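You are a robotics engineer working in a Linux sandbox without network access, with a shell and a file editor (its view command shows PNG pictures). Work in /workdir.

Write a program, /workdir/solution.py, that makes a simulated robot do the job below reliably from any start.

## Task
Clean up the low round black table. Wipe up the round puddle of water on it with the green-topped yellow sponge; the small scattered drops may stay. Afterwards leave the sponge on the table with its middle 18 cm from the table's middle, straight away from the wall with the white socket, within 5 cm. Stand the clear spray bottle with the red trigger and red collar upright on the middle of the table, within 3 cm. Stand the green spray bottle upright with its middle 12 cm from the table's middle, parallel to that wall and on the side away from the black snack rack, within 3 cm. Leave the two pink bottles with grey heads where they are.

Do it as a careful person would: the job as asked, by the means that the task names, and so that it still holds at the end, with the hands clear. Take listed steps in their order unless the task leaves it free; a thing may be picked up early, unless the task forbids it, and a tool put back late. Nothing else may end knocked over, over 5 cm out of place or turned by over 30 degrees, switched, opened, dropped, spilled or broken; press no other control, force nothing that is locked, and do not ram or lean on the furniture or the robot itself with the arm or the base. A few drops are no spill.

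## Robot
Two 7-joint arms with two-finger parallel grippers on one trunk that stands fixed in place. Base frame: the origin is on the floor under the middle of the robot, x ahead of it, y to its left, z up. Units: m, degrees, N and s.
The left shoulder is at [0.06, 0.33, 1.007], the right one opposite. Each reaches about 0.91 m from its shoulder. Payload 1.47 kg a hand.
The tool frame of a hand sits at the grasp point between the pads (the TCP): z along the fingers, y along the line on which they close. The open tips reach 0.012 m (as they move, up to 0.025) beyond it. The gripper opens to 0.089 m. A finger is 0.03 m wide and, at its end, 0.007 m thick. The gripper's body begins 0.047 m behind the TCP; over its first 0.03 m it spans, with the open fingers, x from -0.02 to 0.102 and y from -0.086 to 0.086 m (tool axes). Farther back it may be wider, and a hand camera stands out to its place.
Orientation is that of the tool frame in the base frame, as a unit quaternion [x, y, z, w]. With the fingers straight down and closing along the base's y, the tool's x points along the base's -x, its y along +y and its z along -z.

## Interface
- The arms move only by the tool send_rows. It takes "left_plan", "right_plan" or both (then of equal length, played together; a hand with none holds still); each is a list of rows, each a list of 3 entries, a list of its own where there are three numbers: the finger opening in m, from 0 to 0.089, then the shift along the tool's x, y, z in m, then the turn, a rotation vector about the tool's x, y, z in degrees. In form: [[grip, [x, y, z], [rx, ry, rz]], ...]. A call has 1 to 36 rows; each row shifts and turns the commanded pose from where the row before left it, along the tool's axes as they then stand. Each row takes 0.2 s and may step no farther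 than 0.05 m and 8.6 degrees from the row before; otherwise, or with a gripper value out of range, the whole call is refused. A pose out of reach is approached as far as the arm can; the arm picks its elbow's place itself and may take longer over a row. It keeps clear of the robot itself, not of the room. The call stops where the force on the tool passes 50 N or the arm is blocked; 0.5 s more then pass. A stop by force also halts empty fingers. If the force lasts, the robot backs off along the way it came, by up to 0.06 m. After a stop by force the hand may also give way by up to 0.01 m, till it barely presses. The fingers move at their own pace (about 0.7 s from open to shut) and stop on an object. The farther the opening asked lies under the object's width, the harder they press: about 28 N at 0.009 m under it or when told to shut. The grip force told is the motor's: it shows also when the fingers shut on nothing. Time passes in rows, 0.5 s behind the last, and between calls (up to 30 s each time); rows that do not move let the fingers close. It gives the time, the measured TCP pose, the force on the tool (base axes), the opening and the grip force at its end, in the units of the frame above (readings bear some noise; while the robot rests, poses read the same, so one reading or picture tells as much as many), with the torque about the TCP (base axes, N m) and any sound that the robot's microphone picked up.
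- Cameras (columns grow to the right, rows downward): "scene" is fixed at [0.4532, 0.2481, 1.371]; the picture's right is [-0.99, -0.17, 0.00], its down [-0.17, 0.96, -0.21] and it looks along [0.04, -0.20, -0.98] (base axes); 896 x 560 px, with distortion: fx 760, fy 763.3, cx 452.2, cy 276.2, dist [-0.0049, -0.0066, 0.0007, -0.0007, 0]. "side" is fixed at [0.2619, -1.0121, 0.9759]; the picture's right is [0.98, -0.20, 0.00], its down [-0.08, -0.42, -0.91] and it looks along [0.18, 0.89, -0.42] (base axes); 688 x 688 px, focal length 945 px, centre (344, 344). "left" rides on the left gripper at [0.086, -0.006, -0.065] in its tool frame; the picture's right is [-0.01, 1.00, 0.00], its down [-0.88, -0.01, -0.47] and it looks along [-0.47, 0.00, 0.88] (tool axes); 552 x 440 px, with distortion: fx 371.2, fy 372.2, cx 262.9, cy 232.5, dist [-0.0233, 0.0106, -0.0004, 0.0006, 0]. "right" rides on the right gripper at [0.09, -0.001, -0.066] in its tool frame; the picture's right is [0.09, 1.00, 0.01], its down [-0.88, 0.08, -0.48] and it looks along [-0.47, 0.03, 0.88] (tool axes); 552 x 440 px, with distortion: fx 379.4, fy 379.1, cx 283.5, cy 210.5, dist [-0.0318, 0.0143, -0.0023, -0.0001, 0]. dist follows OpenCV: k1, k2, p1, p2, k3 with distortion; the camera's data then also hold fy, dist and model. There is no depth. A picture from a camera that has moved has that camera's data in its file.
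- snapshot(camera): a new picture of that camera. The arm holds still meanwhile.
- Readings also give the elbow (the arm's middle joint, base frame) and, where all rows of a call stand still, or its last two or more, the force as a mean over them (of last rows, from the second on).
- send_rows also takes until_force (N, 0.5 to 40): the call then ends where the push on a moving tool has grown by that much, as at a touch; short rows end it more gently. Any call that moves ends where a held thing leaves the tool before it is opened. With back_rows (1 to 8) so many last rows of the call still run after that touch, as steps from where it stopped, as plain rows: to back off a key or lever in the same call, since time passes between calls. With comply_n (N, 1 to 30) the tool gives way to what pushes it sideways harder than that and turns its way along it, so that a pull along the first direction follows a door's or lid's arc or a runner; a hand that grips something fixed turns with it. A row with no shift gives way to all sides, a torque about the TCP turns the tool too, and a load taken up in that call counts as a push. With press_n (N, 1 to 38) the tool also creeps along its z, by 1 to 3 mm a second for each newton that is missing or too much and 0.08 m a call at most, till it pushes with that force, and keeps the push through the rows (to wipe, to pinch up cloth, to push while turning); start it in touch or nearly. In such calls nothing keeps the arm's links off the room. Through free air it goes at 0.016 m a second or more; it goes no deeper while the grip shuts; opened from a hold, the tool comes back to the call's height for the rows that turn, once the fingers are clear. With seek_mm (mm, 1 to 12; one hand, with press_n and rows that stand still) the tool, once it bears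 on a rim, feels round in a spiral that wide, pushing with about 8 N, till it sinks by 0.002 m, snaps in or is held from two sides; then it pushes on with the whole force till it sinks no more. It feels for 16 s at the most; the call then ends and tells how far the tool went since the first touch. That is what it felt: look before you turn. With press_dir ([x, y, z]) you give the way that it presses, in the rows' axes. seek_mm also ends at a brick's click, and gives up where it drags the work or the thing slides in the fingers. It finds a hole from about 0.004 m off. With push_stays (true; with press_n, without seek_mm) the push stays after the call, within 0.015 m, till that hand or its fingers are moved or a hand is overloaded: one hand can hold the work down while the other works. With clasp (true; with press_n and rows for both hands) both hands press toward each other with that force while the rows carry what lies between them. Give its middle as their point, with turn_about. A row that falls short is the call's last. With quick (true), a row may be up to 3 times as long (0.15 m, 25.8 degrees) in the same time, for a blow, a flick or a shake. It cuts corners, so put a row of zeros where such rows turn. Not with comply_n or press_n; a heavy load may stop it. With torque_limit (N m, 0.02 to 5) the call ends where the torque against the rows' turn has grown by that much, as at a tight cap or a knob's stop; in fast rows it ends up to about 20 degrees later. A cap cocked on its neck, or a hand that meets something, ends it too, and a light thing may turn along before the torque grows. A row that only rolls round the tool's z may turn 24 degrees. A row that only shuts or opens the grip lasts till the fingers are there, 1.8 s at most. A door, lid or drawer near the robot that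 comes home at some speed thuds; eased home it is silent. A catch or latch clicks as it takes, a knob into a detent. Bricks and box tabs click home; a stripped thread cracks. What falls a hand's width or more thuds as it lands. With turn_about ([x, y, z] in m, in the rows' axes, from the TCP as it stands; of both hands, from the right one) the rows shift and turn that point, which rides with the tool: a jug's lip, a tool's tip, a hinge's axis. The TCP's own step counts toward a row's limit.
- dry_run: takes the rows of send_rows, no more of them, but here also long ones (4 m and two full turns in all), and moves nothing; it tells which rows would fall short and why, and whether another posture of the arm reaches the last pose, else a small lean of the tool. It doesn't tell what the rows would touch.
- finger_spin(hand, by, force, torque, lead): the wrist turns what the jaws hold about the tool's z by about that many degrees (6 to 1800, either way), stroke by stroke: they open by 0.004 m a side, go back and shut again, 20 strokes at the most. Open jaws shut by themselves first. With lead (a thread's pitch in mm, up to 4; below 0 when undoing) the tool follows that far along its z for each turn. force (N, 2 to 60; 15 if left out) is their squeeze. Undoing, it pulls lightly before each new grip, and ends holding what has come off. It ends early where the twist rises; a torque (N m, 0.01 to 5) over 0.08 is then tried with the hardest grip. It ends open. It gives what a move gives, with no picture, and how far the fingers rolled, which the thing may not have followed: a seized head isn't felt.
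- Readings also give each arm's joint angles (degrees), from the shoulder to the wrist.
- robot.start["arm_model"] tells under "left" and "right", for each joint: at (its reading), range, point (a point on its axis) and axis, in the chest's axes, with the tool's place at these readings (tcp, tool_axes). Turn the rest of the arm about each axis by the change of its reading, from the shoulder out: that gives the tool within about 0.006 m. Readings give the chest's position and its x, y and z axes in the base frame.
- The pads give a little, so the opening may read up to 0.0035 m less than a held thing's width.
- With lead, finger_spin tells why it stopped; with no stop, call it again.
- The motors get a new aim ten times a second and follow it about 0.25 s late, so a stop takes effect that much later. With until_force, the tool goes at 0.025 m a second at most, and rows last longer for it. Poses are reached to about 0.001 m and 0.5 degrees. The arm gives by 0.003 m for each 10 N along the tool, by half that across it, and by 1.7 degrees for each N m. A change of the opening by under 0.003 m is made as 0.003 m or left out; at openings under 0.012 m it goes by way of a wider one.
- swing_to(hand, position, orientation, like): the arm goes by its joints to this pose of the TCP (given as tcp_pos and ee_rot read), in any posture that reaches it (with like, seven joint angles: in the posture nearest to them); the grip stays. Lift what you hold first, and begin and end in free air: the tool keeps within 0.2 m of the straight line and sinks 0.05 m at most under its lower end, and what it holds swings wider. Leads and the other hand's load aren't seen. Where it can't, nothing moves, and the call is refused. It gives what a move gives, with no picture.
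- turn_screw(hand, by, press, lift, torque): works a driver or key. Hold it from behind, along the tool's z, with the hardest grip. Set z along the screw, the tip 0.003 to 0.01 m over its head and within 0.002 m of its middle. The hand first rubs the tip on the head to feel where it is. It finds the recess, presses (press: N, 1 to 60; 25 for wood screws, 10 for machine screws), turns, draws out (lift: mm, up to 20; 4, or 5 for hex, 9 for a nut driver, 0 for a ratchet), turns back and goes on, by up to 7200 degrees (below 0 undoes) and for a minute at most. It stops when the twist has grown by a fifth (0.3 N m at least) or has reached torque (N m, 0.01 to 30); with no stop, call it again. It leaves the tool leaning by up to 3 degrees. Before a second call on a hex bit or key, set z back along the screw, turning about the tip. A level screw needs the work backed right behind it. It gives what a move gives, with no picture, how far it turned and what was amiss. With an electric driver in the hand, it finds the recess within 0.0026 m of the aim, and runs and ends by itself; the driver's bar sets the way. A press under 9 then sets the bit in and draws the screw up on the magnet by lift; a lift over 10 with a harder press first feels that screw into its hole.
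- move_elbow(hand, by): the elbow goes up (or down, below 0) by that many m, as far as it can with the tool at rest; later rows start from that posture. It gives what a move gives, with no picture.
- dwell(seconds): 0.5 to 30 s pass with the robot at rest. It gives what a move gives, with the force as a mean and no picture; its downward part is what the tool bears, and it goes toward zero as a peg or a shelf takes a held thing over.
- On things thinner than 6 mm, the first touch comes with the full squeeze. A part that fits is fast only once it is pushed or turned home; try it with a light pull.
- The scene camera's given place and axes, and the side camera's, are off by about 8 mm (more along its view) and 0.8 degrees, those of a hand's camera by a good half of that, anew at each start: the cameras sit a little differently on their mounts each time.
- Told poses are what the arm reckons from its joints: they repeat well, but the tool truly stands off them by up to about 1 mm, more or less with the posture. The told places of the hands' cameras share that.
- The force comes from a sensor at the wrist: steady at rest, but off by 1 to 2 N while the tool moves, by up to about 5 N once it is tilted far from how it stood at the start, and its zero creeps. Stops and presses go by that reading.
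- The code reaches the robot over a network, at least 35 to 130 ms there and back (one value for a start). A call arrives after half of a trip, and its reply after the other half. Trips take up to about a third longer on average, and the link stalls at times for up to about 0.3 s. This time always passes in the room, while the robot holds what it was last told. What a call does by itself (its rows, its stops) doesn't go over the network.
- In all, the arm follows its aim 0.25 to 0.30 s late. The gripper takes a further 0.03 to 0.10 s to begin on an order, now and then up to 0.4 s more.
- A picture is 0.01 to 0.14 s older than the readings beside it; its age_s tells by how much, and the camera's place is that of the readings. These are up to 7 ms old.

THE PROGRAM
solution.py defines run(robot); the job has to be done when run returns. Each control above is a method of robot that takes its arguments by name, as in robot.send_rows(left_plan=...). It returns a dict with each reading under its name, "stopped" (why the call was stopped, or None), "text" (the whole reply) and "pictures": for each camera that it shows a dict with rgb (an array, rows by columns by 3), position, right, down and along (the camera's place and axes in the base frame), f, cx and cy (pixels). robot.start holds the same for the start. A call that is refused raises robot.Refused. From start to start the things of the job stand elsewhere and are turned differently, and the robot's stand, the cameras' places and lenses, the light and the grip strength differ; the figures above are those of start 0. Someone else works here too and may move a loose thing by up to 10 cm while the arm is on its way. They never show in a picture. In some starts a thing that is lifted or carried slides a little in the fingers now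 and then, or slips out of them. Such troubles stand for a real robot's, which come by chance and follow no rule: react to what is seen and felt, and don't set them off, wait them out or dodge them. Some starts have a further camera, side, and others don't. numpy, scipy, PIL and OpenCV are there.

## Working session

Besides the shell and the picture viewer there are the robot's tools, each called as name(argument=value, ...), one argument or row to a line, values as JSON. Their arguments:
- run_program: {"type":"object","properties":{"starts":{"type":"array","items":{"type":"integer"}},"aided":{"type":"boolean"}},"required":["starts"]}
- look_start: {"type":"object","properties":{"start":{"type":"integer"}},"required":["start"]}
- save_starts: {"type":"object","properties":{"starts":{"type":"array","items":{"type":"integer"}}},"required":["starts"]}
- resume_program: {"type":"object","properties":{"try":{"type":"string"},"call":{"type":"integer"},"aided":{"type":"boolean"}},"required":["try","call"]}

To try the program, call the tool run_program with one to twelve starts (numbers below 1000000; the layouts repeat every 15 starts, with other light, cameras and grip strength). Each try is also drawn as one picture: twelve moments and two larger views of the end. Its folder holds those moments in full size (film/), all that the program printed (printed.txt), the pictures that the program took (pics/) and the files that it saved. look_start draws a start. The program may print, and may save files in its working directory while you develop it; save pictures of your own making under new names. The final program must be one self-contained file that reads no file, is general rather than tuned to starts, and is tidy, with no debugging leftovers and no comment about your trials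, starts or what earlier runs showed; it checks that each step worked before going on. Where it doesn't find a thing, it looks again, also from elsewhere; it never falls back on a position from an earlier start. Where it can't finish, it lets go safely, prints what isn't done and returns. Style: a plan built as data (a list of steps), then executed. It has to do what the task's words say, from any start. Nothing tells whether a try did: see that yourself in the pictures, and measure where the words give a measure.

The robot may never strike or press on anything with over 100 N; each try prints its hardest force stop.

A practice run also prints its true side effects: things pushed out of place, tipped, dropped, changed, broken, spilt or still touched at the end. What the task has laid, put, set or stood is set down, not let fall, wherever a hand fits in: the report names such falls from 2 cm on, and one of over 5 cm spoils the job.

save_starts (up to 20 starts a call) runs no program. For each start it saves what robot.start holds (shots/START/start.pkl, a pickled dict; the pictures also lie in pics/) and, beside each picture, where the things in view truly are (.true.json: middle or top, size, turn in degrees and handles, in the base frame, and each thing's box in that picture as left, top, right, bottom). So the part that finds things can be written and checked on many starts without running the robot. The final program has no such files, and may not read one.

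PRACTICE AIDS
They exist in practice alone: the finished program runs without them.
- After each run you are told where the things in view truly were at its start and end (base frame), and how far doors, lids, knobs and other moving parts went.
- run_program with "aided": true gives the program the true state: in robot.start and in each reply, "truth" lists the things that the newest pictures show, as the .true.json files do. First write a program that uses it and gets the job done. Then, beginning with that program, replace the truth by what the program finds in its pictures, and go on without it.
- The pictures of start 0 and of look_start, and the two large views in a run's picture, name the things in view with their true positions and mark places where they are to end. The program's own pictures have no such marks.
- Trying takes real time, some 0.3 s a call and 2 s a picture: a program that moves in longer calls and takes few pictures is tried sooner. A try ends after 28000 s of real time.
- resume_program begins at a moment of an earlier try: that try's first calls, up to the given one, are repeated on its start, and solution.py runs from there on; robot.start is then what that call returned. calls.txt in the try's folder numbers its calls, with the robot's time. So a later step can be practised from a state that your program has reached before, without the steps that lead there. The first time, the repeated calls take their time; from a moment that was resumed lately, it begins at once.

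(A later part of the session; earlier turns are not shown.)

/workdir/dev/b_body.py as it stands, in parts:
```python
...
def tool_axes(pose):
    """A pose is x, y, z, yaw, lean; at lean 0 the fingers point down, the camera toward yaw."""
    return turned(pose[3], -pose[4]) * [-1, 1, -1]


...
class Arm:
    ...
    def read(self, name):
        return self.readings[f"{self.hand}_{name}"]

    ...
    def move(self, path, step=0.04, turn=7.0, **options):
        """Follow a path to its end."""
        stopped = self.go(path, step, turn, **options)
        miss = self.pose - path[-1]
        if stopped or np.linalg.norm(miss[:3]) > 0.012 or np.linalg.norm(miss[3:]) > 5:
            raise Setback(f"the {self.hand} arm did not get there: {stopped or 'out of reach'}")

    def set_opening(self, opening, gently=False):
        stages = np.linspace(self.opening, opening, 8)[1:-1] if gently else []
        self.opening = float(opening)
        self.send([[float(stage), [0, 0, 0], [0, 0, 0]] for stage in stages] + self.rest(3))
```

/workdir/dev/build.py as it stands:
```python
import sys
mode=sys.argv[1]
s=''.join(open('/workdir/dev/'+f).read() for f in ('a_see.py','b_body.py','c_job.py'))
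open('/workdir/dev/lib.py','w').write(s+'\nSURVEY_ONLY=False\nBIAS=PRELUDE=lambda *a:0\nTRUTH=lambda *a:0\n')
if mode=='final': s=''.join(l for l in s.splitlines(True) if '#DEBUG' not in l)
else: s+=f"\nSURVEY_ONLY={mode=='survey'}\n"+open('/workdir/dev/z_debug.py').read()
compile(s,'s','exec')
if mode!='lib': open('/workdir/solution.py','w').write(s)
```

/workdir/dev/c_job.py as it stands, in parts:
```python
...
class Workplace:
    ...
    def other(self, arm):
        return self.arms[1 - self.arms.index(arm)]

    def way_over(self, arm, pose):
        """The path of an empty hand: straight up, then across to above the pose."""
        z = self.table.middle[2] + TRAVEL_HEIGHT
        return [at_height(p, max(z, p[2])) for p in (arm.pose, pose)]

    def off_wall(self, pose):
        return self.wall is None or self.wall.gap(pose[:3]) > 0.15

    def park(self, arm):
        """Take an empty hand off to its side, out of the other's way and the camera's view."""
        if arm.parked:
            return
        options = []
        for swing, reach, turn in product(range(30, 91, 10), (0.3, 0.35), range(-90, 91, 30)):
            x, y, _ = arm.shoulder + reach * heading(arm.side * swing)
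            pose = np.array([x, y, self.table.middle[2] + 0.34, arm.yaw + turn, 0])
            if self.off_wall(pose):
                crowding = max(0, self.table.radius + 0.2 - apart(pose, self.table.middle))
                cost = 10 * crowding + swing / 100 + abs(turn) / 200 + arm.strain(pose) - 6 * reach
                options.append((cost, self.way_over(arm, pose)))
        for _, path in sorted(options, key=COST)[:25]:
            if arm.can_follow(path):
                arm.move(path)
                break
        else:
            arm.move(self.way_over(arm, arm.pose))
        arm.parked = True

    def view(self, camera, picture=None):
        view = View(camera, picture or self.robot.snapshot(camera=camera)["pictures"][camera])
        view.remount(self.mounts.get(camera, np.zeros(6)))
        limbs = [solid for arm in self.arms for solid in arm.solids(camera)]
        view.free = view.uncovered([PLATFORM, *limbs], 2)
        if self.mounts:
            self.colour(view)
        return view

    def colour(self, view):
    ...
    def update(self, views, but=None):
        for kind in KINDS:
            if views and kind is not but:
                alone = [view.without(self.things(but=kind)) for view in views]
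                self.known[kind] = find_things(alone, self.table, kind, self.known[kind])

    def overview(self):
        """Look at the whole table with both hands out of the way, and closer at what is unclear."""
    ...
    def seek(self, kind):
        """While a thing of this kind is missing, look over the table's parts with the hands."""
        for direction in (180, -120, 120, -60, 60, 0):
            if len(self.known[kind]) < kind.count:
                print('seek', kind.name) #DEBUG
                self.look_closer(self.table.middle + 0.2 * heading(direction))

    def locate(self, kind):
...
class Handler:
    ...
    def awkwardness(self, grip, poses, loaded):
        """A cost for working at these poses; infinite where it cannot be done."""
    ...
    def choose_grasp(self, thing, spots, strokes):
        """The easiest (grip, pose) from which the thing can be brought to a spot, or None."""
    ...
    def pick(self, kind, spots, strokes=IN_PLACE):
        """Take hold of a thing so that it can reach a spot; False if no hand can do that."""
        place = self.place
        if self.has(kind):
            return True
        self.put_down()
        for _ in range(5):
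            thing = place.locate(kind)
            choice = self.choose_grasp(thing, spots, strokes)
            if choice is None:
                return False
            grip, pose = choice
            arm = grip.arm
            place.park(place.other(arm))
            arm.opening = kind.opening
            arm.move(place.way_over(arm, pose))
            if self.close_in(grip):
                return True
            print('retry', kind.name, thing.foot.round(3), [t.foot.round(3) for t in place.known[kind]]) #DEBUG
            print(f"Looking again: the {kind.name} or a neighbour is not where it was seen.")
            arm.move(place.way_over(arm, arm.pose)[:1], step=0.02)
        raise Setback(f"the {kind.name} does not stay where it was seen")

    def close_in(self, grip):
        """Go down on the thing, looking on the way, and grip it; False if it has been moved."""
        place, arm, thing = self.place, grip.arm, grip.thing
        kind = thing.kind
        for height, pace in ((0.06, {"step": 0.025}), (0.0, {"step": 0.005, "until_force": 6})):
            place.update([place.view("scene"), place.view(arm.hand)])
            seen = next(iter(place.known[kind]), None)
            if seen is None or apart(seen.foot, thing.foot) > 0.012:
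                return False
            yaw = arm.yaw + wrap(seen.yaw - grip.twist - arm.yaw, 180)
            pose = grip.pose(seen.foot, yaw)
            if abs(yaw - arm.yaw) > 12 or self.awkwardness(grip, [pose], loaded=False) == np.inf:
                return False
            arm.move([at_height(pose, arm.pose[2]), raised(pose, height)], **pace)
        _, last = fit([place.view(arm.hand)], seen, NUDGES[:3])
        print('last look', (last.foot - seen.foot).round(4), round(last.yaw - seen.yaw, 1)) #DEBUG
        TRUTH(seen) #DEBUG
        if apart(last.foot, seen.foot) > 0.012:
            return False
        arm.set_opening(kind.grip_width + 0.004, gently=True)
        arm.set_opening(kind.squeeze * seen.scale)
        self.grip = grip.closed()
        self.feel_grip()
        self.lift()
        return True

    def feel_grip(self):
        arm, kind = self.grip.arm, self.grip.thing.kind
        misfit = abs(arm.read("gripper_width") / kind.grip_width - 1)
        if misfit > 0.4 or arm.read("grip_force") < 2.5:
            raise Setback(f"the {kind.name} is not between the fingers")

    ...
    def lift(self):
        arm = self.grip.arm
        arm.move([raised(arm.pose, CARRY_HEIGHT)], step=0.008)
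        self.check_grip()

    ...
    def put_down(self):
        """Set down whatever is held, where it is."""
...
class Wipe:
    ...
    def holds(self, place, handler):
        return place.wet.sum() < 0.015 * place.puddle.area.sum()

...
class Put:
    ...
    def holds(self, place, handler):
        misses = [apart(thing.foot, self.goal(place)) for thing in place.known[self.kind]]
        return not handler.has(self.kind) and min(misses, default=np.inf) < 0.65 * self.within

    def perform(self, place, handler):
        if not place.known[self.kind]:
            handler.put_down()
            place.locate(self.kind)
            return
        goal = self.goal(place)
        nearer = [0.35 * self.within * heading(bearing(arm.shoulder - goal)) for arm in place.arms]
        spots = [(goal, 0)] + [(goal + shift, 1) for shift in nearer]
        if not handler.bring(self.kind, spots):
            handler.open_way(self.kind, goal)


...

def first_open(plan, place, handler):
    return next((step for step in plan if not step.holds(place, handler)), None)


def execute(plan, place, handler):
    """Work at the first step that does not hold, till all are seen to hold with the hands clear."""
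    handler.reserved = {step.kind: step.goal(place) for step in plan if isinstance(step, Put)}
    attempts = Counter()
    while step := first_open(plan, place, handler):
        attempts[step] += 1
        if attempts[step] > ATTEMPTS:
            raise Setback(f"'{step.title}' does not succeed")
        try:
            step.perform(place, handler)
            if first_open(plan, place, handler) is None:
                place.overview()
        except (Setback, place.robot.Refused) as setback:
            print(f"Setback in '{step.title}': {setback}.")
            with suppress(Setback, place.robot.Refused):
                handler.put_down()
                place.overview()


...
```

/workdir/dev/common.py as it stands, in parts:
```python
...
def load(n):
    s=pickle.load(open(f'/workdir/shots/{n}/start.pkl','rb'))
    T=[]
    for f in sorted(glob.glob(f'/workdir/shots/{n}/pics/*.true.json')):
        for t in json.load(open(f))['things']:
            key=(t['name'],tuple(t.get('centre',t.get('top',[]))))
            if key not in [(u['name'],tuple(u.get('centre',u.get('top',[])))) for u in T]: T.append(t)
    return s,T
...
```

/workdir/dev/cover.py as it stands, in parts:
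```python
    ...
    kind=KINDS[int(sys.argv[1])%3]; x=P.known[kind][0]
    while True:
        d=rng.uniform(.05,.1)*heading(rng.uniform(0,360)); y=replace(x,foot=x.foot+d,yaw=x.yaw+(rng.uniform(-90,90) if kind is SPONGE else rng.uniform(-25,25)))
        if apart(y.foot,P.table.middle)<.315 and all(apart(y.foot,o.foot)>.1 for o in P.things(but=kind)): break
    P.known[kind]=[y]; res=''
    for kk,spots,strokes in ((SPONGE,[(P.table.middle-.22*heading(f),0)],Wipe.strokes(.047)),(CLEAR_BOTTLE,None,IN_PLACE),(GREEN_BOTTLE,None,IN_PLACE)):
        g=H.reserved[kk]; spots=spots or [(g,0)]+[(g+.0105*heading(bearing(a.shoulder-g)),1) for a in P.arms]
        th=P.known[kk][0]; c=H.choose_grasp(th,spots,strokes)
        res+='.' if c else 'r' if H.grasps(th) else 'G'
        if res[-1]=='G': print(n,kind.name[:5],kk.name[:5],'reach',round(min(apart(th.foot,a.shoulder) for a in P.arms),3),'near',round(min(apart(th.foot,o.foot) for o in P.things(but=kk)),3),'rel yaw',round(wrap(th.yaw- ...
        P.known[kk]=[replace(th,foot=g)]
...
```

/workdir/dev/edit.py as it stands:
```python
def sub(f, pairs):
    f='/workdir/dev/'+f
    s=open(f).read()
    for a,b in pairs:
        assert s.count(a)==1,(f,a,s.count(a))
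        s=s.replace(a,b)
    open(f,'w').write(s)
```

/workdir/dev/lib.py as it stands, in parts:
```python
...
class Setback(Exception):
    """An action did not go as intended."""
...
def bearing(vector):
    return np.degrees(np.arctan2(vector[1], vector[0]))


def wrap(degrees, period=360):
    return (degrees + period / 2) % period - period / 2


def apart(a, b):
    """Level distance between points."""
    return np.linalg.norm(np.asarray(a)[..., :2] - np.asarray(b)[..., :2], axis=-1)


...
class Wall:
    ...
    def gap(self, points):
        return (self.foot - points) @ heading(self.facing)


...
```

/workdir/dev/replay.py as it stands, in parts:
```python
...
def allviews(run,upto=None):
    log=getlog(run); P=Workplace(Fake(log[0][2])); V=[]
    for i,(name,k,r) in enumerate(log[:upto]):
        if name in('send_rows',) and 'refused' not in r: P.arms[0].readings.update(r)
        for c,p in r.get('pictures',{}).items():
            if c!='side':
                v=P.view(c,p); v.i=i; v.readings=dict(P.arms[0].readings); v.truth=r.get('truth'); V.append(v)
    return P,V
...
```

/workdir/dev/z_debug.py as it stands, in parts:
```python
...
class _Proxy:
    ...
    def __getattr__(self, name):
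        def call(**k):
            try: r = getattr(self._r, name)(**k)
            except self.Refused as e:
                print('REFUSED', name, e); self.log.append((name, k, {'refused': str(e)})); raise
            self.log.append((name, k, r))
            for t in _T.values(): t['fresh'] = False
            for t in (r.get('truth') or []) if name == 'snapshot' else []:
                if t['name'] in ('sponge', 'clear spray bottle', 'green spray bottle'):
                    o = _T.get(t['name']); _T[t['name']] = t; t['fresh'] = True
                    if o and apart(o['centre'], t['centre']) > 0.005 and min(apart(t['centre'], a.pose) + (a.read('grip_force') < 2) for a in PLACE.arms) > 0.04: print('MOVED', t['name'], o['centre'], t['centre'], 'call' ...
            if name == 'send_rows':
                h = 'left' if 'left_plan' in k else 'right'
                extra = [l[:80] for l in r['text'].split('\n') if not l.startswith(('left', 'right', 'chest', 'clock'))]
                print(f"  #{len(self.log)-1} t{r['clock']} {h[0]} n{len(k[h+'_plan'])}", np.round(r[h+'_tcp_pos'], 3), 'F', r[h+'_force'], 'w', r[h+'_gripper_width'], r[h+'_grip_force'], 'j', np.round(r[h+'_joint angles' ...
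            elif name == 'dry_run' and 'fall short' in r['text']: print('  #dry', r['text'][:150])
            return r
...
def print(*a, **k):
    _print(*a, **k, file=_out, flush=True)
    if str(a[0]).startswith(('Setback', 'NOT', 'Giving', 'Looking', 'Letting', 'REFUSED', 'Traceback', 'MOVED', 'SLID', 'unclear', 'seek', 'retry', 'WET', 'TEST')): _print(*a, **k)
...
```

View /tmp/slide1.png

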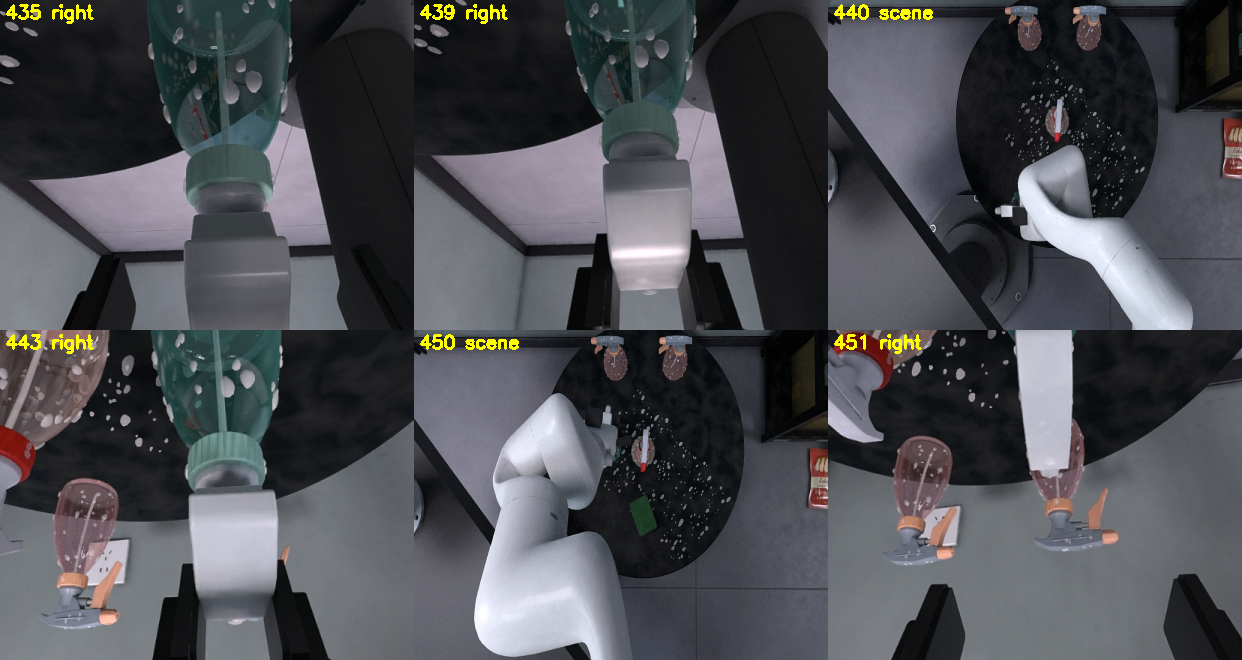

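```bash
cd /workdir/runs; grep -v '#dry' 008_start1000/trace.txt | sed 's/ F \[[^]]*\]//' | cut -c1-110 | awk 'NR>=9 && (NR<16 || NR>30)' | head -48; python3 - <<'E'
import pickle,numpy as np
log=pickle.load(open('/workdir/runs/011_start105053/log.pkl','rb'))
for h in ('left','right'):
    m=log[0][2]['arm_model'][h]; print(h,{k:np.round(v,3).tolist() for k,v in m.items() if k in('at','range')})
E
```

```text
  #29 t37.1 r n19 [ 0.491 -0.127  0.661] w 0.0887 0.0 j [ 14  58  20  85 153 -41 121] 
  #33 t41.9 r n19 [ 0.18  -0.659  0.638] w 0.0887 0.1 j [-91  46  31 124 120 -26  65] 
rise 0.66 0.27
contrast 0.7 2605 0.05
grasp right [  0.322  -0.441   0.329 100.     15.   ] -> [ 0.312 -0.236  0.329 80.    15.   ] cost 1.57 fails 
  #36 t61.5 r n29 [ 0.322 -0.44   0.596] w 0.0847 0.1 j [-16  40  -4 142  72  17 -11] 
  #39 t65.8 r n12 [ 0.321 -0.443  0.388] w 0.0847 0.1 j [-25  83   5 106  88   7 -35] 
wet 0 of 2605
  #64 t103.9 r n14 [ 0.345 -0.287  0.348] w 0.0508 4.7 j [-10  92   9  95 150  12 -48] 
held [-0.0032  0.003  -0.0018] 0.5 0.0 0.53 0.37
  #66 t106.8 r n18 [ 0.345 -0.286  0.333] w 0.0508 5.2 j [-10  95   9  92 150  12 -49] ['stopped in row 11 (ri
  #67 t108.2 r n10 [ 0.345 -0.287  0.332] w 0.0513 5.6 j [-10  96  10  91 149  10 -49] ['stopped in row 4 (rig
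  #68 t109.4 r n9 [ 0.345 -0.287  0.331] w 0.0513 5.9 j [-10  96  10  91 149  11 -48] ['stopped in row 3 (righ
  #69 t110.9 r n3 [ 0.345 -0.287  0.33 ] w 0.0679 0.0 j [-10  96  10  90 149  11 -48] 
  #70 t112.3 r n3 [ 0.345 -0.287  0.33 ] w 0.0853 0.0 j [-10  96   9  91 149  12 -49] 
  #71 t114.2 r n6 [ 0.344 -0.287  0.381] w 0.0853 0.0 j [-10  86   9 102 151  12 -48] 
  #72 t116.5 r n8 [ 0.345 -0.286  0.596] w 0.0853 0.1 j [-18  45  19 135 152   3 -45] 
grasp right [ 0.461 -0.5    0.474 92.     0.   ] -> [ 0.522 -0.26   0.474 47.     0.   ] cost -0.46 fails 0
  #76 t121.5 r n10 [ 0.46  -0.5    0.596] w 0.0699 0.0 j [-42  64  31  96 126 -36 -71] 
  #79 t125.2 r n6 [ 0.464 -0.499  0.534] w 0.0699 0.1 j [-39  73  28  90 122 -32 -69] 
  #82 t130.2 r n16 [ 0.464 -0.5    0.474] w 0.0699 0.0 j [-36  84  26  79 122 -32 -71] 
last look [-0.0001  0.0007  0.    ] 2.0
  #84 t132.0 r n3 [ 0.464 -0.5    0.474] w 0.0313 0.1 j [-36  84  26  79 122 -32 -71] 
  #85 t133.4 r n3 [ 0.463 -0.5    0.474] w 0.0188 27.8 j [-36  84  26  79 122 -32 -71] 
  #86 t135.3 r n6 [ 0.463 -0.501  0.492] w 0.0188 27.6 j [-37  80  26  83 122 -31 -71] 
held [0.     0.     0.0013] 8.0 0.0 0.43 0.42
  #90 t140.7 r n20 [ 0.522 -0.26   0.492] w 0.0188 27.4 j [  0  85  19  67 144 -35 -14] 
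held [-0.0012 -0.0002  0.0025] 9.0 0.0 0.52 0.51
  #92 t143.5 r n17 [ 0.522 -0.26   0.475] w 0.0188 27.7 j [  0  88  20  63 143 -35 -14] ['stopped in row 10 (r
  #93 t144.6 r n9 [ 0.522 -0.26   0.475] w 0.0188 28.2 j [  0  88  20  63 143 -35 -14] ['stopped in row 3 (rig
  #94 t146.1 r n3 [ 0.522 -0.26   0.475] w 0.0273 0.0 j [  0  88  20  63 143 -35 -14] 
  #95 t147.8 r n3 [ 0.522 -0.26   0.475] w 0.0699 0.2 j [  0  88  20  63 143 -35 -14] 
  #96 t149.8 r n7 [ 0.522 -0.26   0.525] w 0.0699 0.1 j [ -1  78  20  73 143 -35 -12] 
  #97 t151.3 r n4 [ 0.522 -0.26   0.595] w 0.0699 0.1 j [ -3  67  22  83 144 -38 -11] 
grasp right [ 0.317 -0.113  0.48  98.96   0.   ] -> [ 0.505 -0.141  0.48  98.96   0.   ] cost -0.61 fails 0
  #101 t157.0 r n11 [ 0.318 -0.114  0.596] w 0.0748 0.0 j [ 34  49  15 122 133 -15  -9] 
  #104 t159.7 r n6 [ 0.317 -0.112  0.541] w 0.0748 0.0 j [ 43  58   7 117 132  -8  -5] 
  #107 t164.3 r n16 [ 0.317 -0.116  0.481] w 0.0748 0.0 j [ 45  68   3 109 133  -4  -5] 
last look [0. 0. 0.] 0.0
  #109 t166.1 r n3 [ 0.317 -0.116  0.481] w 0.0368 0.1 j [ 45  68   3 109 133  -4  -5] 
  #110 t167.6 r n3 [ 0.317 -0.116  0.481] w 0.0249 28.3 j [ 45  68   4 109 133  -4  -5] 
  #111 t169.5 r n6 [ 0.317 -0.115  0.499] w 0.0249 28.1 j [ 46  65   3 112 134  -4  -5] 
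held [-0.     -0.0004  0.0006] -2.0 0.0 0.26 0.26
  #115 t174.1 r n16 [ 0.504 -0.143  0.499] w 0.0249 28.3 j [  7  89  35  66 122 -42 -40] 
held [ 0.0006 -0.0004  0.    ] -2.0 0.0 0.37 0.36
  #117 t177.2 r n18 [ 0.504 -0.142  0.481] w 0.0249 27.7 j [  7  93  36  60 122 -43 -43] ['stopped in row 12 (
  #118 t178.4 r n8 [ 0.504 -0.142  0.481] w 0.0249 27.9 j [  7  93  36  60 122 -44 -43] ['stopped in row 3 (ri
  #119 t179.8 r n3 [ 0.504 -0.142  0.481] w 0.0328 0.0 j [  7  93  36  60 122 -44 -43] 
left {'at': [-2.94, 47.14, 17.16, 118.77, -39.91, 19.74, -132.89], 'range': [[-175.0, 175.0], [-116.0, 118.0], [-175.0, 175.0], [-3.0, 181.0], [-175.0, 175.0], [-95.0, 178.0], [-175.0, 175.0]]}
right {'at': [-12.58, 68.79, 20.56, 94.79, -48.69, 25.84, -139.16], 'range': [[-175.0, 175.0], [-116.0, 118.0], [-175.0, 175.0], [-3.0, 181.0], [-175.0, 175.0], [-95.0, 178.0], [-175.0, 175.0]]}
```

```bash
cd /workdir/dev && python3 - <<'E'
from edit import sub
sub('b_body.py',[
('''    def set_opening(self''','''    def unwind(self):
        """Turn the hand on the spot so that the arm's rolling joints stand in mid-range."""
        _, pitch, _, elbow, forearm, _, last = self.read("joint angles")
        if max(abs(forearm), abs(last)) > 40:
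            place = self.pose[:3]
            outward = float(bearing(place - self.shoulder))
            orientation = Rotation.from_matrix(tool_axes([*place, outward + 180, 0])).as_quat()
            with suppress(self.robot.Refused):
                self.readings.update(self.robot.swing_to(
                    hand=self.hand, position=place.tolist(), orientation=orientation.tolist(),
                    like=[-self.side * outward, pitch, 0, elbow, 0, 0, 0]))
            self.yaw = self.pose[3]

    def set_opening(self'''),
])
sub('c_job.py',[
('''    def off_wall(self, pose):
        return self.wall is None or self.wall.gap(pose[:3]) > 0.15
''','''    def off_wall(self, pose, gap=0.15):
        return self.wall is None or self.wall.gap(pose[:3]) > gap
'''),
('''        arm.parked = True

''','''        arm.parked = True

    def stand_by(self):
        """Park both arms in a posture from which they reach well."""
        for arm in self.arms:
            self.park(arm)
        for arm in self.arms:
            if self.off_wall(arm.pose, 0.19):
                arm.unwind()

'''),
('''        self.put_down()
        for _ in range(5):
            thing = place.locate(kind)
            choice = self.choose_grasp(thing, spots, strokes)
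            if choice is None:
                return False
            grip, pose = choice
            arm = grip.arm
            place.park(place.other(arm))
            arm.opening = kind.opening
            arm.move(place.way_over(arm, pose))
            if self.close_in(grip):
                return True
            print('retry', kind.name, thing.foot.round(3), [t.foot.round(3) for t in place.known[kind]]) #DEBUG
            print(f"Looking again: the {kind.name} or a neighbour is not where it was seen.")
            arm.move(place.way_over(arm, arm.pose)[:1], step=0.02)
        raise Setback(f"the {kind.name} does not stay where it was seen")

    def close_in(self, grip):
        """Go down on the thing, looking on the way, and grip it; False if it has been moved."""
        place, arm, thing = self.place, grip.arm, grip.thing
        kind = thing.kind
''','''        self.put_down()
        thing = place.locate(kind)
        place.stand_by()
        choice = self.choose_grasp(thing, spots, strokes)
        if choice is None:
            return False
        grip, pose = choice
        grip.arm.opening = kind.opening
        grip.arm.move(place.way_over(grip.arm, pose))
        self.close_in(grip)
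        self.lift()
        return True

    def close_in(self, grip):
        """Go down on the thing, looking on the way whether it is still there, and grip it."""
        place, arm, thing = self.place, grip.arm, grip.thing
        kind = thing.kind
        moved = Setback(f"the {kind.name} is no longer where it was seen")
'''),
('''            if seen is None or apart(seen.foot, thing.foot) > 0.012:
                return False
            yaw = arm.yaw + wrap(seen.yaw - grip.twist - arm.yaw, 180)
            pose = grip.pose(seen.foot, yaw)
            if abs(yaw - arm.yaw) > 12 or self.awkwardness(grip, [pose], loaded=False) == np.inf:
                return False
''','''            if seen is None or apart(seen.foot, thing.foot) > 0.012:
                raise moved
            turn = wrap(seen.yaw - grip.twist - arm.yaw, 180)
            if abs(turn) > 12:
                raise moved
            pose = grip.pose(seen.foot, arm.yaw + turn)
            if self.awkwardness(grip, [pose], loaded=False) == np.inf:
                raise Setback(f"there is no room for the hand at the {kind.name}")
'''),
('''        if apart(last.foot, seen.foot) > 0.012:
            return False
''','''        if apart(last.foot, seen.foot) > 0.012:
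            raise moved
'''),
('''        self.feel_grip()
        self.lift()
        return True
''','''        self.feel_grip()
'''),
('''def first_open(plan, place, handler):
    return next((step for step in plan if not step.holds(place, handler)), None)


''',''),
('''    while step := first_open(plan, place, handler):
        attempts[step] += 1
''','''    while True:
        if handler.grip is None:
            with suppress(Setback, place.robot.Refused):
                place.overview()
        step = next((step for step in plan if not step.holds(place, handler)), None)
        if step is None:
            return
        attempts[step] += 1
'''),
('''            if first_open(plan, place, handler) is None:
                place.overview()
''',''),
('''                handler.put_down()
                place.overview()
''','''                handler.put_down()
'''),
])
sub('z_debug.py',[("""            elif name == 'dry_run'""","""            elif name == 'swing_to': print('  #swing', k['hand'], np.round(r[k['hand']+'_tcp_pos'], 3), np.round(r[k['hand']+'_joint angles']).astype(int), r['stopped'], 'gap', round(PLACE.wall.gap(np.array(k['position'])), 2))
            elif name == 'dry_run'""")])
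sub('replay.py',[("name in('send_rows',)","name in('send_rows','swing_to')")])
E
sed -n '/^def execute/,/^def run/p' c_job.py; sed -n '/def locate/,/^# ---/p' c_job.py
```

```text
def execute(plan, place, handler):
    """Work at the first step that does not hold, till all are seen to hold with the hands clear."""
    handler.reserved = {step.kind: step.goal(place) for step in plan if isinstance(step, Put)}
    attempts = Counter()
    while True:
        if handler.grip is None:
            with suppress(Setback, place.robot.Refused):
                place.overview()
        step = next((step for step in plan if not step.holds(place, handler)), None)
        if step is None:
            return
        attempts[step] += 1
        if attempts[step] > ATTEMPTS:
            raise Setback(f"'{step.title}' does not succeed")
        try:
            step.perform(place, handler)
        except (Setback, place.robot.Refused) as setback:
            print(f"Setback in '{step.title}': {setback}.")
            with suppress(Setback, place.robot.Refused):
                handler.put_down()


def run(robot):
    def locate(self, kind):
        if not self.known[kind]:
            self.overview()
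            self.seek(kind)
        if not self.known[kind]:
            raise Setback(f"the {kind.name} is not to be seen standing on the table")
        return self.known[kind][0]


# ------------------------------------------------------------------------------ handling things
```

```bash
cd /workdir/dev && python3 - <<'E'
from edit import sub
sub('c_job.py',[
('''        if not self.known[kind]:
            self.overview()
            self.seek(kind)
        if not''','''        self.seek(kind)
        if not'''),
])
E
python3 build.py debug && python3 -m py_compile ../solution.py
```

```text
(no output)
```

run_program(
  starts=[105053,150000,150016,150048,150080,150160],
)

```text
start 105053: the program ran to its end; ended at 218 s after 129 calls; force stops 0; side effects: none; picture: runs/012_start105053/film.png
truly, at the start (base frame, m): sponge middle [0.503, -0.174, 0.311]; round table top [0.549, 0.089, 0.295], turned -44.0 degrees; green spray bottle middle [0.29, 0.074, 0.366], turned -42.0 degrees; clear spray bottle middle [0.653, -0.135, 0.364], turned -42.0 degrees; red-collared spray head middle [0.647, -0.13, 0.393], turned -42.0 degrees; clear bottle's nozzle middle [0.612, -0.098, 0.471], turned to 90.0 degrees (shut 0.0, open 90.0); trigger middle [0.619, -0.105, 0.44], turned to -0.0 degrees (shut 0.0, open 20.0); pink bottle's nozzle middle [0.593, 0.35, 0.471], turned to 90.0 degrees (shut 0.0, open 90.0); pink-collared spray head middle [0.627, 0.318, 0.393], turned -44.0 degrees; trigger middle [0.6, 0.344, 0.44], turned to -0.0 degrees (shut 0.0, open 20.0); pink bottle's nozzle middle [0.738, 0.212, 0.471], turned to 90.0 degrees (shut 0.0, open 90.0); trigger middle [0.745, 0.205, 0.44], turned to -0.0 degrees (shut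 0.0, open 20.0); hooded spray head middle [0.285, 0.079, 0.398], turned -42.0 degrees; pink-collared spray head middle [0.772, 0.18, 0.393], turned -44.0 degrees; green bottle's nozzle middle [0.246, 0.115, 0.478], turned to 90.0 degrees (shut 0.0, open 90.0); trigger middle [0.253, 0.108, 0.443], turned to -0.0 degrees (shut 0.0, open 20.0)
truly, at the end (base frame, m): sponge middle [0.425, -0.044, 0.311]; round table top [0.549, 0.089, 0.295], turned -44.0 degrees; green spray bottle middle [0.461, 0.167, 0.366], turned -42.0 degrees; clear spray bottle middle [0.557, 0.086, 0.364], turned 3.0 degrees; pink bottle's nozzle middle [0.593, 0.35, 0.471], turned to 90.0 degrees (shut 0.0, open 90.0); green bottle's nozzle middle [0.417, 0.207, 0.478], turned to 90.0 degrees (shut 0.0, open 90.0)
truly, parts that move: clear bottle's nozzle turns from 0 (shut) to 90 (open) degrees: 90 at the start, 90 to 90 on the way, 90 at the end; trigger turns from 0 (shut) to 20 (open) degrees: -0 at the start, -0 to -0 on the way, -0 at the end; pink bottle's nozzle turns from 0 (shut) to 90 (open) degrees: 90 at the start, 90 to 90 on the way, 90 at the end; trigger turns from 0 (shut) to 20 (open) degrees: -0 at the start, -0 to -0 on the way, -0 at the end; pink bottle's nozzle turns from 0 (shut) to 90 (open) degrees: 90 at the start, 90 to 90 on the way, 90 at the end; trigger turns from 0 (shut) to 20 (open) degrees: -0 at the start, -0 to -0 on the way, -0 at the end; green bottle's nozzle turns from 0 (shut) to 90 (open) degrees: 90 at the start, 90 to 90 on the way, 90 at the end; trigger turns from 0 (shut) to 20 (open) degrees: -0 at the start, -0 to -0 on the way, -0 at the end

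start 150000: the program ran to its end; ended at 213 s after 128 calls; force stops 0; side effects: none; picture: runs/012_start150000/film.png
truly, at the start (base frame, m): sponge middle [0.487, -0.095, 0.316]; round table top [0.563, 0.161, 0.3], turned -48.0 degrees; green spray bottle middle [0.31, 0.171, 0.371], turned -48.0 degrees; clear spray bottle middle [0.629, -0.07, 0.369], turned -53.0 degrees; red-collared spray head middle [0.624, -0.063, 0.398], turned -53.0 degrees; clear bottle's nozzle middle [0.595, -0.026, 0.476], turned to 90.0 degrees (shut 0.0, open 90.0); trigger middle [0.601, -0.034, 0.445], turned to -0.0 degrees (shut 0.0, open 20.0); hooded spray head middle [0.305, 0.177, 0.403], turned -48.0 degrees; pink-collared spray head middle [0.658, 0.383, 0.398], turned -48.0 degrees; trigger middle [0.633, 0.411, 0.445], turned to -0.0 degrees (shut 0.0, open 20.0); green bottle's nozzle middle [0.27, 0.216, 0.483], turned to 90.0 degrees (shut 0.0, open 90.0); trigger middle [0.276, 0.209, 0.448], turned to -0.0 degrees (shut 0.0, open 20.0); pink bottle's nozzle middle [0.761, 0.27, 0.476], turned to 90.0 degrees (shut 0.0, open 90.0); pink spray bottle middle [0.663, 0.377, 0.369], turned -48.0 degrees; trigger middle [0.767, 0.262, 0.445], turned to -0.0 degrees (shut 0.0, open 20.0); pink-collared spray head middle [0.792, 0.235, 0.398], turned -48.0 degrees
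truly, at the end (base frame, m): sponge middle [0.427, 0.039, 0.316]; round table top [0.563, 0.161, 0.3], turned -48.0 degrees; green spray bottle middle [0.483, 0.25, 0.371], turned -49.0 degrees; clear spray bottle middle [0.563, 0.159, 0.369], turned 47.0 degrees; green bottle's nozzle middle [0.443, 0.295, 0.483], turned to 90.0 degrees (shut 0.0, open 90.0)
truly, parts that move: clear bottle's nozzle turns from 0 (shut) to 90 (open) degrees: 90 at the start, 90 to 90 on the way, 90 at the end; trigger turns from 0 (shut) to 20 (open) degrees: -0 at the start, -0 to -0 on the way, -0 at the end; trigger turns from 0 (shut) to 20 (open) degrees: -0 at the start, -0 to -0 on the way, -0 at the end; green bottle's nozzle turns from 0 (shut) to 90 (open) degrees: 90 at the start, 90 to 90 on the way, 90 at the end; trigger turns from 0 (shut) to 20 (open) degrees: -0 at the start, -0 to -0 on the way, -0 at the end; pink bottle's nozzle turns from 0 (shut) to 90 (open) degrees: 90 at the start, 90 to 90 on the way, 90 at the end; trigger turns from 0 (shut) to 20 (open) degrees: -0 at the start, -0 to -0 on the way, -0 at the end; pink bottle's nozzle turns from 0 (shut) to 90 (open) degrees: 90 at the start, 90 to 90 on the way, 90 at the end

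start 150016: the program ran to its end; ended at 211 s after 127 calls; force stops 0; side effects: none; picture: runs/012_start150016/film.png
truly, at the start (base frame, m): sponge middle [0.527, -0.204, 0.308]; round table top [0.566, 0.062, 0.291], turned -38.0 degrees; green spray bottle middle [0.305, 0.032, 0.362], turned -43.0 degrees; clear spray bottle middle [0.691, -0.166, 0.361], turned -39.0 degrees; pink bottle's nozzle middle [0.585, 0.326, 0.468], turned to 90.0 degrees (shut 0.0, open 90.0); pink-collared spray head middle [0.622, 0.297, 0.389], turned -38.0 degrees; trigger middle [0.593, 0.32, 0.436], turned to -0.0 degrees (shut 0.0, open 20.0); hooded spray head middle [0.3, 0.037, 0.395], turned -43.0 degrees; pink bottle's nozzle middle [0.742, 0.202, 0.468], turned to 90.0 degrees (shut 0.0, open 90.0); pink spray bottle middle [0.628, 0.292, 0.361], turned -38.0 degrees; green bottle's nozzle middle [0.261, 0.072, 0.474], turned to 90.0 degrees (shut 0.0, open 90.0); trigger middle [0.75, 0.196, 0.436], turned to -0.0 degrees (shut 0.0, open 20.0); trigger middle [0.268, 0.066, 0.44], turned to -0.0 degrees (shut 0.0, open 20.0); clear bottle's nozzle middle [0.649, -0.131, 0.468], turned to 90.0 degrees (shut 0.0, open 90.0); pink-collared spray head middle [0.779, 0.173, 0.389], turned -38.0 degrees; red-collared spray head middle [0.685, -0.16, 0.389], turned -39.0 degrees
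truly, at the end (base frame, m): sponge middle [0.452, -0.08, 0.308]; round table top [0.566, 0.062, 0.291], turned -38.0 degrees; green spray bottle middle [0.473, 0.136, 0.362], turned -43.0 degrees; clear spray bottle middle [0.568, 0.06, 0.361], turned 6.0 degrees; pink bottle's nozzle middle [0.585, 0.326, 0.468], turned to 90.0 degrees (shut 0.0, open 90.0); trigger middle [0.593, 0.32, 0.436], turned to -0.0 degrees (shut 0.0, open 20.0); green bottle's nozzle middle [0.43, 0.177, 0.474], turned to 90.0 degrees (shut 0.0, open 90.0); pink-collared spray head middle [0.622, 0.297, 0.389], turned -38.0 degrees
truly, parts that move: pink bottle's nozzle turns from 0 (shut) to 90 (open) degrees: 90 at the start, 90 to 90 on the way, 90 at the end; trigger turns from 0 (shut) to 20 (open) degrees: -0 at the start, -0 to -0 on the way, -0 at the end; pink bottle's nozzle turns from 0 (shut) to 90 (open) degrees: 90 at the start, 90 to 90 on the way, 90 at the end; green bottle's nozzle turns from 0 (shut) to 90 (open) degrees: 90 at the start, 90 to 90 on the way, 90 at the end; trigger turns from 0 (shut) to 20 (open) degrees: -0 at the start, -0 to -0 on the way, -0 at the end; trigger turns from 0 (shut) to 20 (open) degrees: -0 at the start, -0 to -0 on the way, -0 at the end; clear bottle's nozzle turns from 0 (shut) to 90 (open) degrees: 90 at the start, 90 to 90 on the way, 90 at the end; trigger turns from 0 (shut) to 20 (open) degrees: -0 at the start, -0 to -0 on the way, -0 at the end

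start 150048: the program ran to its end; ended at 219 s after 136 calls; force stops 0; side effects: none; picture: runs/012_start150048/film.png
truly, at the start (base frame, m): sponge middle [0.487, -0.117, 0.309]; round table top [0.541, 0.138, 0.293], turned -45.0 degrees; green spray bottle middle [0.29, 0.136, 0.364], turned -48.0 degrees; clear spray bottle middle [0.633, -0.087, 0.362], turned -41.0 degrees; pink bottle's nozzle middle [0.593, 0.398, 0.469], turned to 90.0 degrees (shut 0.0, open 90.0); clear bottle's nozzle middle [0.591, -0.051, 0.469], turned to 90.0 degrees (shut 0.0, open 90.0); pink-collared spray head middle [0.626, 0.365, 0.391], turned -45.0 degrees; trigger middle [0.599, 0.391, 0.438], turned to -0.0 degrees (shut 0.0, open 20.0); red-collared spray head middle [0.626, -0.082, 0.391], turned -41.0 degrees; trigger middle [0.598, -0.057, 0.438], turned to -0.0 degrees (shut 0.0, open 20.0); pink bottle's nozzle middle [0.733, 0.256, 0.469], turned to 90.0 degrees (shut 0.0, open 90.0); pink spray bottle middle [0.631, 0.359, 0.362], turned -45.0 degrees; trigger middle [0.74, 0.249, 0.438], turned to -0.0 degrees (shut 0.0, open 20.0); pink-collared spray head middle [0.766, 0.223, 0.391], turned -45.0 degrees; hooded spray head middle [0.286, 0.142, 0.396], turned -48.0 degrees; green bottle's nozzle middle [0.251, 0.181, 0.476], turned to 90.0 degrees (shut 0.0, open 90.0)
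truly, at the end (base frame, m): sponge middle [0.417, 0.009, 0.309]; round table top [0.541, 0.138, 0.293], turned -45.0 degrees; green spray bottle middle [0.455, 0.221, 0.364], turned -49.0 degrees; clear spray bottle middle [0.539, 0.139, 0.362], turned 29.0 degrees; green bottle's nozzle middle [0.416, 0.266, 0.476], turned to 90.0 degrees (shut 0.0, open 90.0)
truly, parts that move: pink bottle's nozzle turns from 0 (shut) to 90 (open) degrees: 90 at the start, 90 to 90 on the way, 90 at the end; clear bottle's nozzle turns from 0 (shut) to 90 (open) degrees: 90 at the start, 90 to 90 on the way, 90 at the end; trigger turns from 0 (shut) to 20 (open) degrees: -0 at the start, -0 to -0 on the way, -0 at the end; trigger turns from 0 (shut) to 20 (open) degrees: -0 at the start, -0 to -0 on the way, -0 at the end; pink bottle's nozzle turns from 0 (shut) to 90 (open) degrees: 90 at the start, 90 to 90 on the way, 90 at the end; trigger turns from 0 (shut) to 20 (open) degrees: -0 at the start, -0 to -0 on the way, -0 at the end; green bottle's nozzle turns from 0 (shut) to 90 (open) degrees: 90 at the start, 90 to 90 on the way, 90 at the end; trigger turns from 0 (shut) to 20 (open) degrees: -0 at the start, -0 to -0 on the way, -0 at the end

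start 150080: the program ran to its end; ended at 211 s after 127 calls; force stops 0; side effects: none; picture: runs/012_start150080/film.png
truly, at the start (base frame, m): sponge middle [0.505, -0.167, 0.317]; round table top [0.592, 0.099, 0.3], turned -48.0 degrees; green spray bottle middle [0.328, 0.113, 0.371], turned -48.0 degrees; clear spray bottle middle [0.669, -0.147, 0.37], turned -43.0 degrees; clear bottle's nozzle middle [0.629, -0.11, 0.477], turned to 90.0 degrees (shut 0.0, open 90.0); red-collared spray head middle [0.663, -0.141, 0.398], turned -43.0 degrees; trigger middle [0.636, -0.116, 0.446], turned to -0.0 degrees (shut 0.0, open 20.0); pink bottle's nozzle middle [0.655, 0.357, 0.477], turned to 90.0 degrees (shut 0.0, open 90.0); trigger middle [0.661, 0.35, 0.446], turned to -0.0 degrees (shut 0.0, open 20.0); pink-collared spray head middle [0.686, 0.322, 0.398], turned -48.0 degrees; hooded spray head middle [0.323, 0.119, 0.404], turned -48.0 degrees; green bottle's nozzle middle [0.288, 0.158, 0.484], turned to 90.0 degrees (shut 0.0, open 90.0); trigger middle [0.294, 0.151, 0.449], turned to -0.0 degrees (shut 0.0, open 20.0); pink spray bottle middle [0.692, 0.316, 0.37], turned -48.0 degrees; pink bottle's nozzle middle [0.789, 0.208, 0.477], turned to 90.0 degrees (shut 0.0, open 90.0); trigger middle [0.795, 0.201, 0.446], turned to -0.0 degrees (shut 0.0, open 20.0)
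truly, at the end (base frame, m): sponge middle [0.456, -0.022, 0.317]; round table top [0.592, 0.099, 0.3], turned -48.0 degrees; green spray bottle middle [0.509, 0.185, 0.371], turned -48.0 degrees; clear spray bottle middle [0.589, 0.098, 0.37], turned 27.0 degrees; green bottle's nozzle middle [0.469, 0.23, 0.484], turned to 90.0 degrees (shut 0.0, open 90.0)
truly, parts that move: clear bottle's nozzle turns from 0 (shut) to 90 (open) degrees: 90 at the start, 90 to 90 on the way, 90 at the end; trigger turns from 0 (shut) to 20 (open) degrees: -0 at the start, -0 to -0 on the way, -0 at the end; pink bottle's nozzle turns from 0 (shut) to 90 (open) degrees: 90 at the start, 90 to 90 on the way, 90 at the end; trigger turns from 0 (shut) to 20 (open) degrees: -0 at the start, -0 to -0 on the way, -0 at the end; green bottle's nozzle turns from 0 (shut) to 90 (open) degrees: 90 at the start, 90 to 90 on the way, 90 at the end; trigger turns from 0 (shut) to 20 (open) degrees: -0 at the start, -0 to -0 on the way, -0 at the end; pink bottle's nozzle turns from 0 (shut) to 90 (open) degrees: 90 at the start, 90 to 90 on the way, 90 at the end; trigger turns from 0 (shut) to 20 (open) degrees: -0 at the start, -0 to -0 on the way, -0 at the end

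start 150160: the program ran to its end; ended at 220 s after 149 calls; force stops 0; side effects: none; picture: runs/012_start150160/film.png
truly, at the start (base frame, m): sponge middle [0.323, -0.442, 0.313]; round table top [0.524, -0.261, 0.297], turned -83.0 degrees; green spray bottle middle [0.317, -0.115, 0.368], turned -82.0 degrees; clear spray bottle middle [0.464, -0.499, 0.366], turned -88.0 degrees; red-collared spray head middle [0.464, -0.491, 0.395], turned -88.0 degrees; clear bottle's nozzle middle [0.462, -0.444, 0.474], turned to 90.0 degrees (shut 0.0, open 90.0); trigger middle [0.463, -0.453, 0.442], turned to -0.0 degrees (shut 0.0, open 20.0); green bottle's nozzle middle [0.309, -0.055, 0.48], turned to 90.0 degrees (shut 0.0, open 90.0); hooded spray head middle [0.316, -0.107, 0.4], turned -82.0 degrees; trigger middle [0.31, -0.065, 0.445], turned to -0.0 degrees (shut 0.0, open 20.0); pink bottle's nozzle middle [0.723, -0.086, 0.474], turned to 90.0 degrees (shut 0.0, open 90.0); trigger middle [0.724, -0.096, 0.442], turned to -0.0 degrees (shut 0.0, open 20.0); pink-collared spray head middle [0.729, -0.133, 0.395], turned -83.0 degrees; pink spray bottle middle [0.73, -0.141, 0.366], turned -83.0 degrees; pink bottle's nozzle middle [0.748, -0.285, 0.474], turned to 90.0 degrees (shut 0.0, open 90.0); trigger middle [0.749, -0.294, 0.442], turned to -0.0 degrees (shut 0.0, open 20.0)
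truly, at the end (base frame, m): sponge middle [0.343, -0.286, 0.313]; round table top [0.524, -0.261, 0.297], turned -83.0 degrees; green spray bottle middle [0.505, -0.144, 0.368], turned -82.0 degrees; clear spray bottle middle [0.522, -0.264, 0.366], turned -135.0 degrees
truly, parts that move: clear bottle's nozzle turns from 0 (shut) to 90 (open) degrees: 90 at the start, 90 to 90 on the way, 90 at the end; trigger turns from 0 (shut) to 20 (open) degrees: -0 at the start, -0 to -0 on the way, -0 at the end; green bottle's nozzle turns from 0 (shut) to 90 (open) degrees: 90 at the start, 90 to 90 on the way, 90 at the end; trigger turns from 0 (shut) to 20 (open) degrees: -0 at the start, -0 to -0 on the way, -0 at the end; pink bottle's nozzle turns from 0 (shut) to 90 (open) degrees: 90 at the start, 90 to 90 on the way, 90 at the end; trigger turns from 0 (shut) to 20 (open) degrees: -0 at the start, -0 to -0 on the way, -0 at the end; pink bottle's nozzle turns from 0 (shut) to 90 (open) degrees: 90 at the start, 90 to 90 on the way, 90 at the end; trigger turns from 0 (shut) to 20 (open) degrees: -0 at the start, -0 to -0 on the way, -0 at the end
```

```bash
cd /workdir/dev; cat > brief.py <<'E'
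import glob,re,sys
for f in sorted(glob.glob(f'/workdir/runs/{sys.argv[1]}_*/trace.txt')):
    held=None; out=[]; last=None; j5=0; dry=0; g=None; sw=[]
    for l in open(f):
        dry+='#dry' in l
        if '#swing' in l: sw.append(l.split()[1][0]+l.split('[')[2].split(']')[0].split()[4]+'/'+l.split()[-1])
        if l.startswith('grasp'):
            m=re.findall(r'-?\d+\.?\d*',l); g=f"{l.split()[1][0]}({float(m[3]):.0f},{float(m[4]):.0f} tw{m[10]} c{m[11]})"; j5=0
        m=re.match(r'  #\d+ t\S+ (\w) n\d+ \[(.*?)\].* w (\S+) (\S+) j \[(.*?)\]',l)
        if not m: continue
        z=float(m[2].split()[2]); F=float(m[4]); j5=max(j5,int(m[5].split()[4]),key=abs)
        if held is None and F>4: held=(z,m[1])
        elif held and m[1]==held[1] and F<2: out.append(f'{g} j5={j5} dz={round((last-held[0])*1000)}'); held=None
        if held and m[1]==held[1]: last=z
    print(f[18:-10],'dry',dry,'|',' | '.join(out),'|',' '.join(sw))
E
python3 brief.py 012; grep '#dry' ../runs/012_start150160/trace.txt | sed 's/[0-9.]\+ m and [0-9.]\+ deg.*//' | sort | uniq -c | sort -rn | head -4
```

```text
start105053 dry 0 | r(-244,15 tw0 c-0.21) j5=51 dz=1 | r(-221,-10 tw0 c0.26) j5=18 dz=18 | l(138,0 tw0 c-0.11) j5=25 dz=0 | l8/0.23 r-1/0.99 r3/0.98
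start150000 dry 0 | r(-322,15 tw0 c0.69) j5=72 dz=0 | r(-232,-30 tw0 c1.65) j5=-29 dz=0 | l(311,0 tw180 c-0.19) j5=101 dz=0 | l15/0.37 r6/1.03 r-5/1.03
start150016 dry 0 | r(-173,-15 tw0 c0.14) j5=-48 dz=0 | r(-222,-10 tw0 c0.82) j5=17 dz=-1 | l(142,0 tw0 c-0.24) j5=105 dz=0 | r1/0.96 r-1/0.96
start150048 dry 7 | r(-8,0 tw0 c0.54) j5=-61 dz=1 | r(-221,-20 tw0 c0.82) j5=28 dz=-1 | l(-228,0 tw0 c-0.1) j5=17 dz=0 | l5/0.27 r2/1.0 r8/1.0
start150080 dry 0 | r(-232,0 tw0 c-0.83) j5=32 dz=1 | r(-222,-20 tw0 c0.79) j5=22 dz=0 | l(131,0 tw0 c-0.13) j5=9 dz=0 | l5/0.32 r4/1.02
start150160 dry 20 | r(-257,0 tw0 c1.32) j5=44 dz=2 | r(-270,0 tw0 c-0.23) j5=58 dz=18 | l(99,-10 tw0 c0.42) j5=-7 dz=0 | l5/0.47 r19/0.82 r-9/0.88
     12   #dry right hand would fall short: row 2, 3, 4, 5, 6, 7, 8 (row 2: the arm would meet the robot's body; short by 
      3   #dry left hand would fall short: row 5 (row 5: the arm would meet the robot's body; short by 
      2   #dry left hand would fall short: row 4, 5 (row 4: the arm would meet the robot's body; short by 
      1   #dry right hand would fall short: row 5 (row 5: the arm would meet the robot's body; short by 
```

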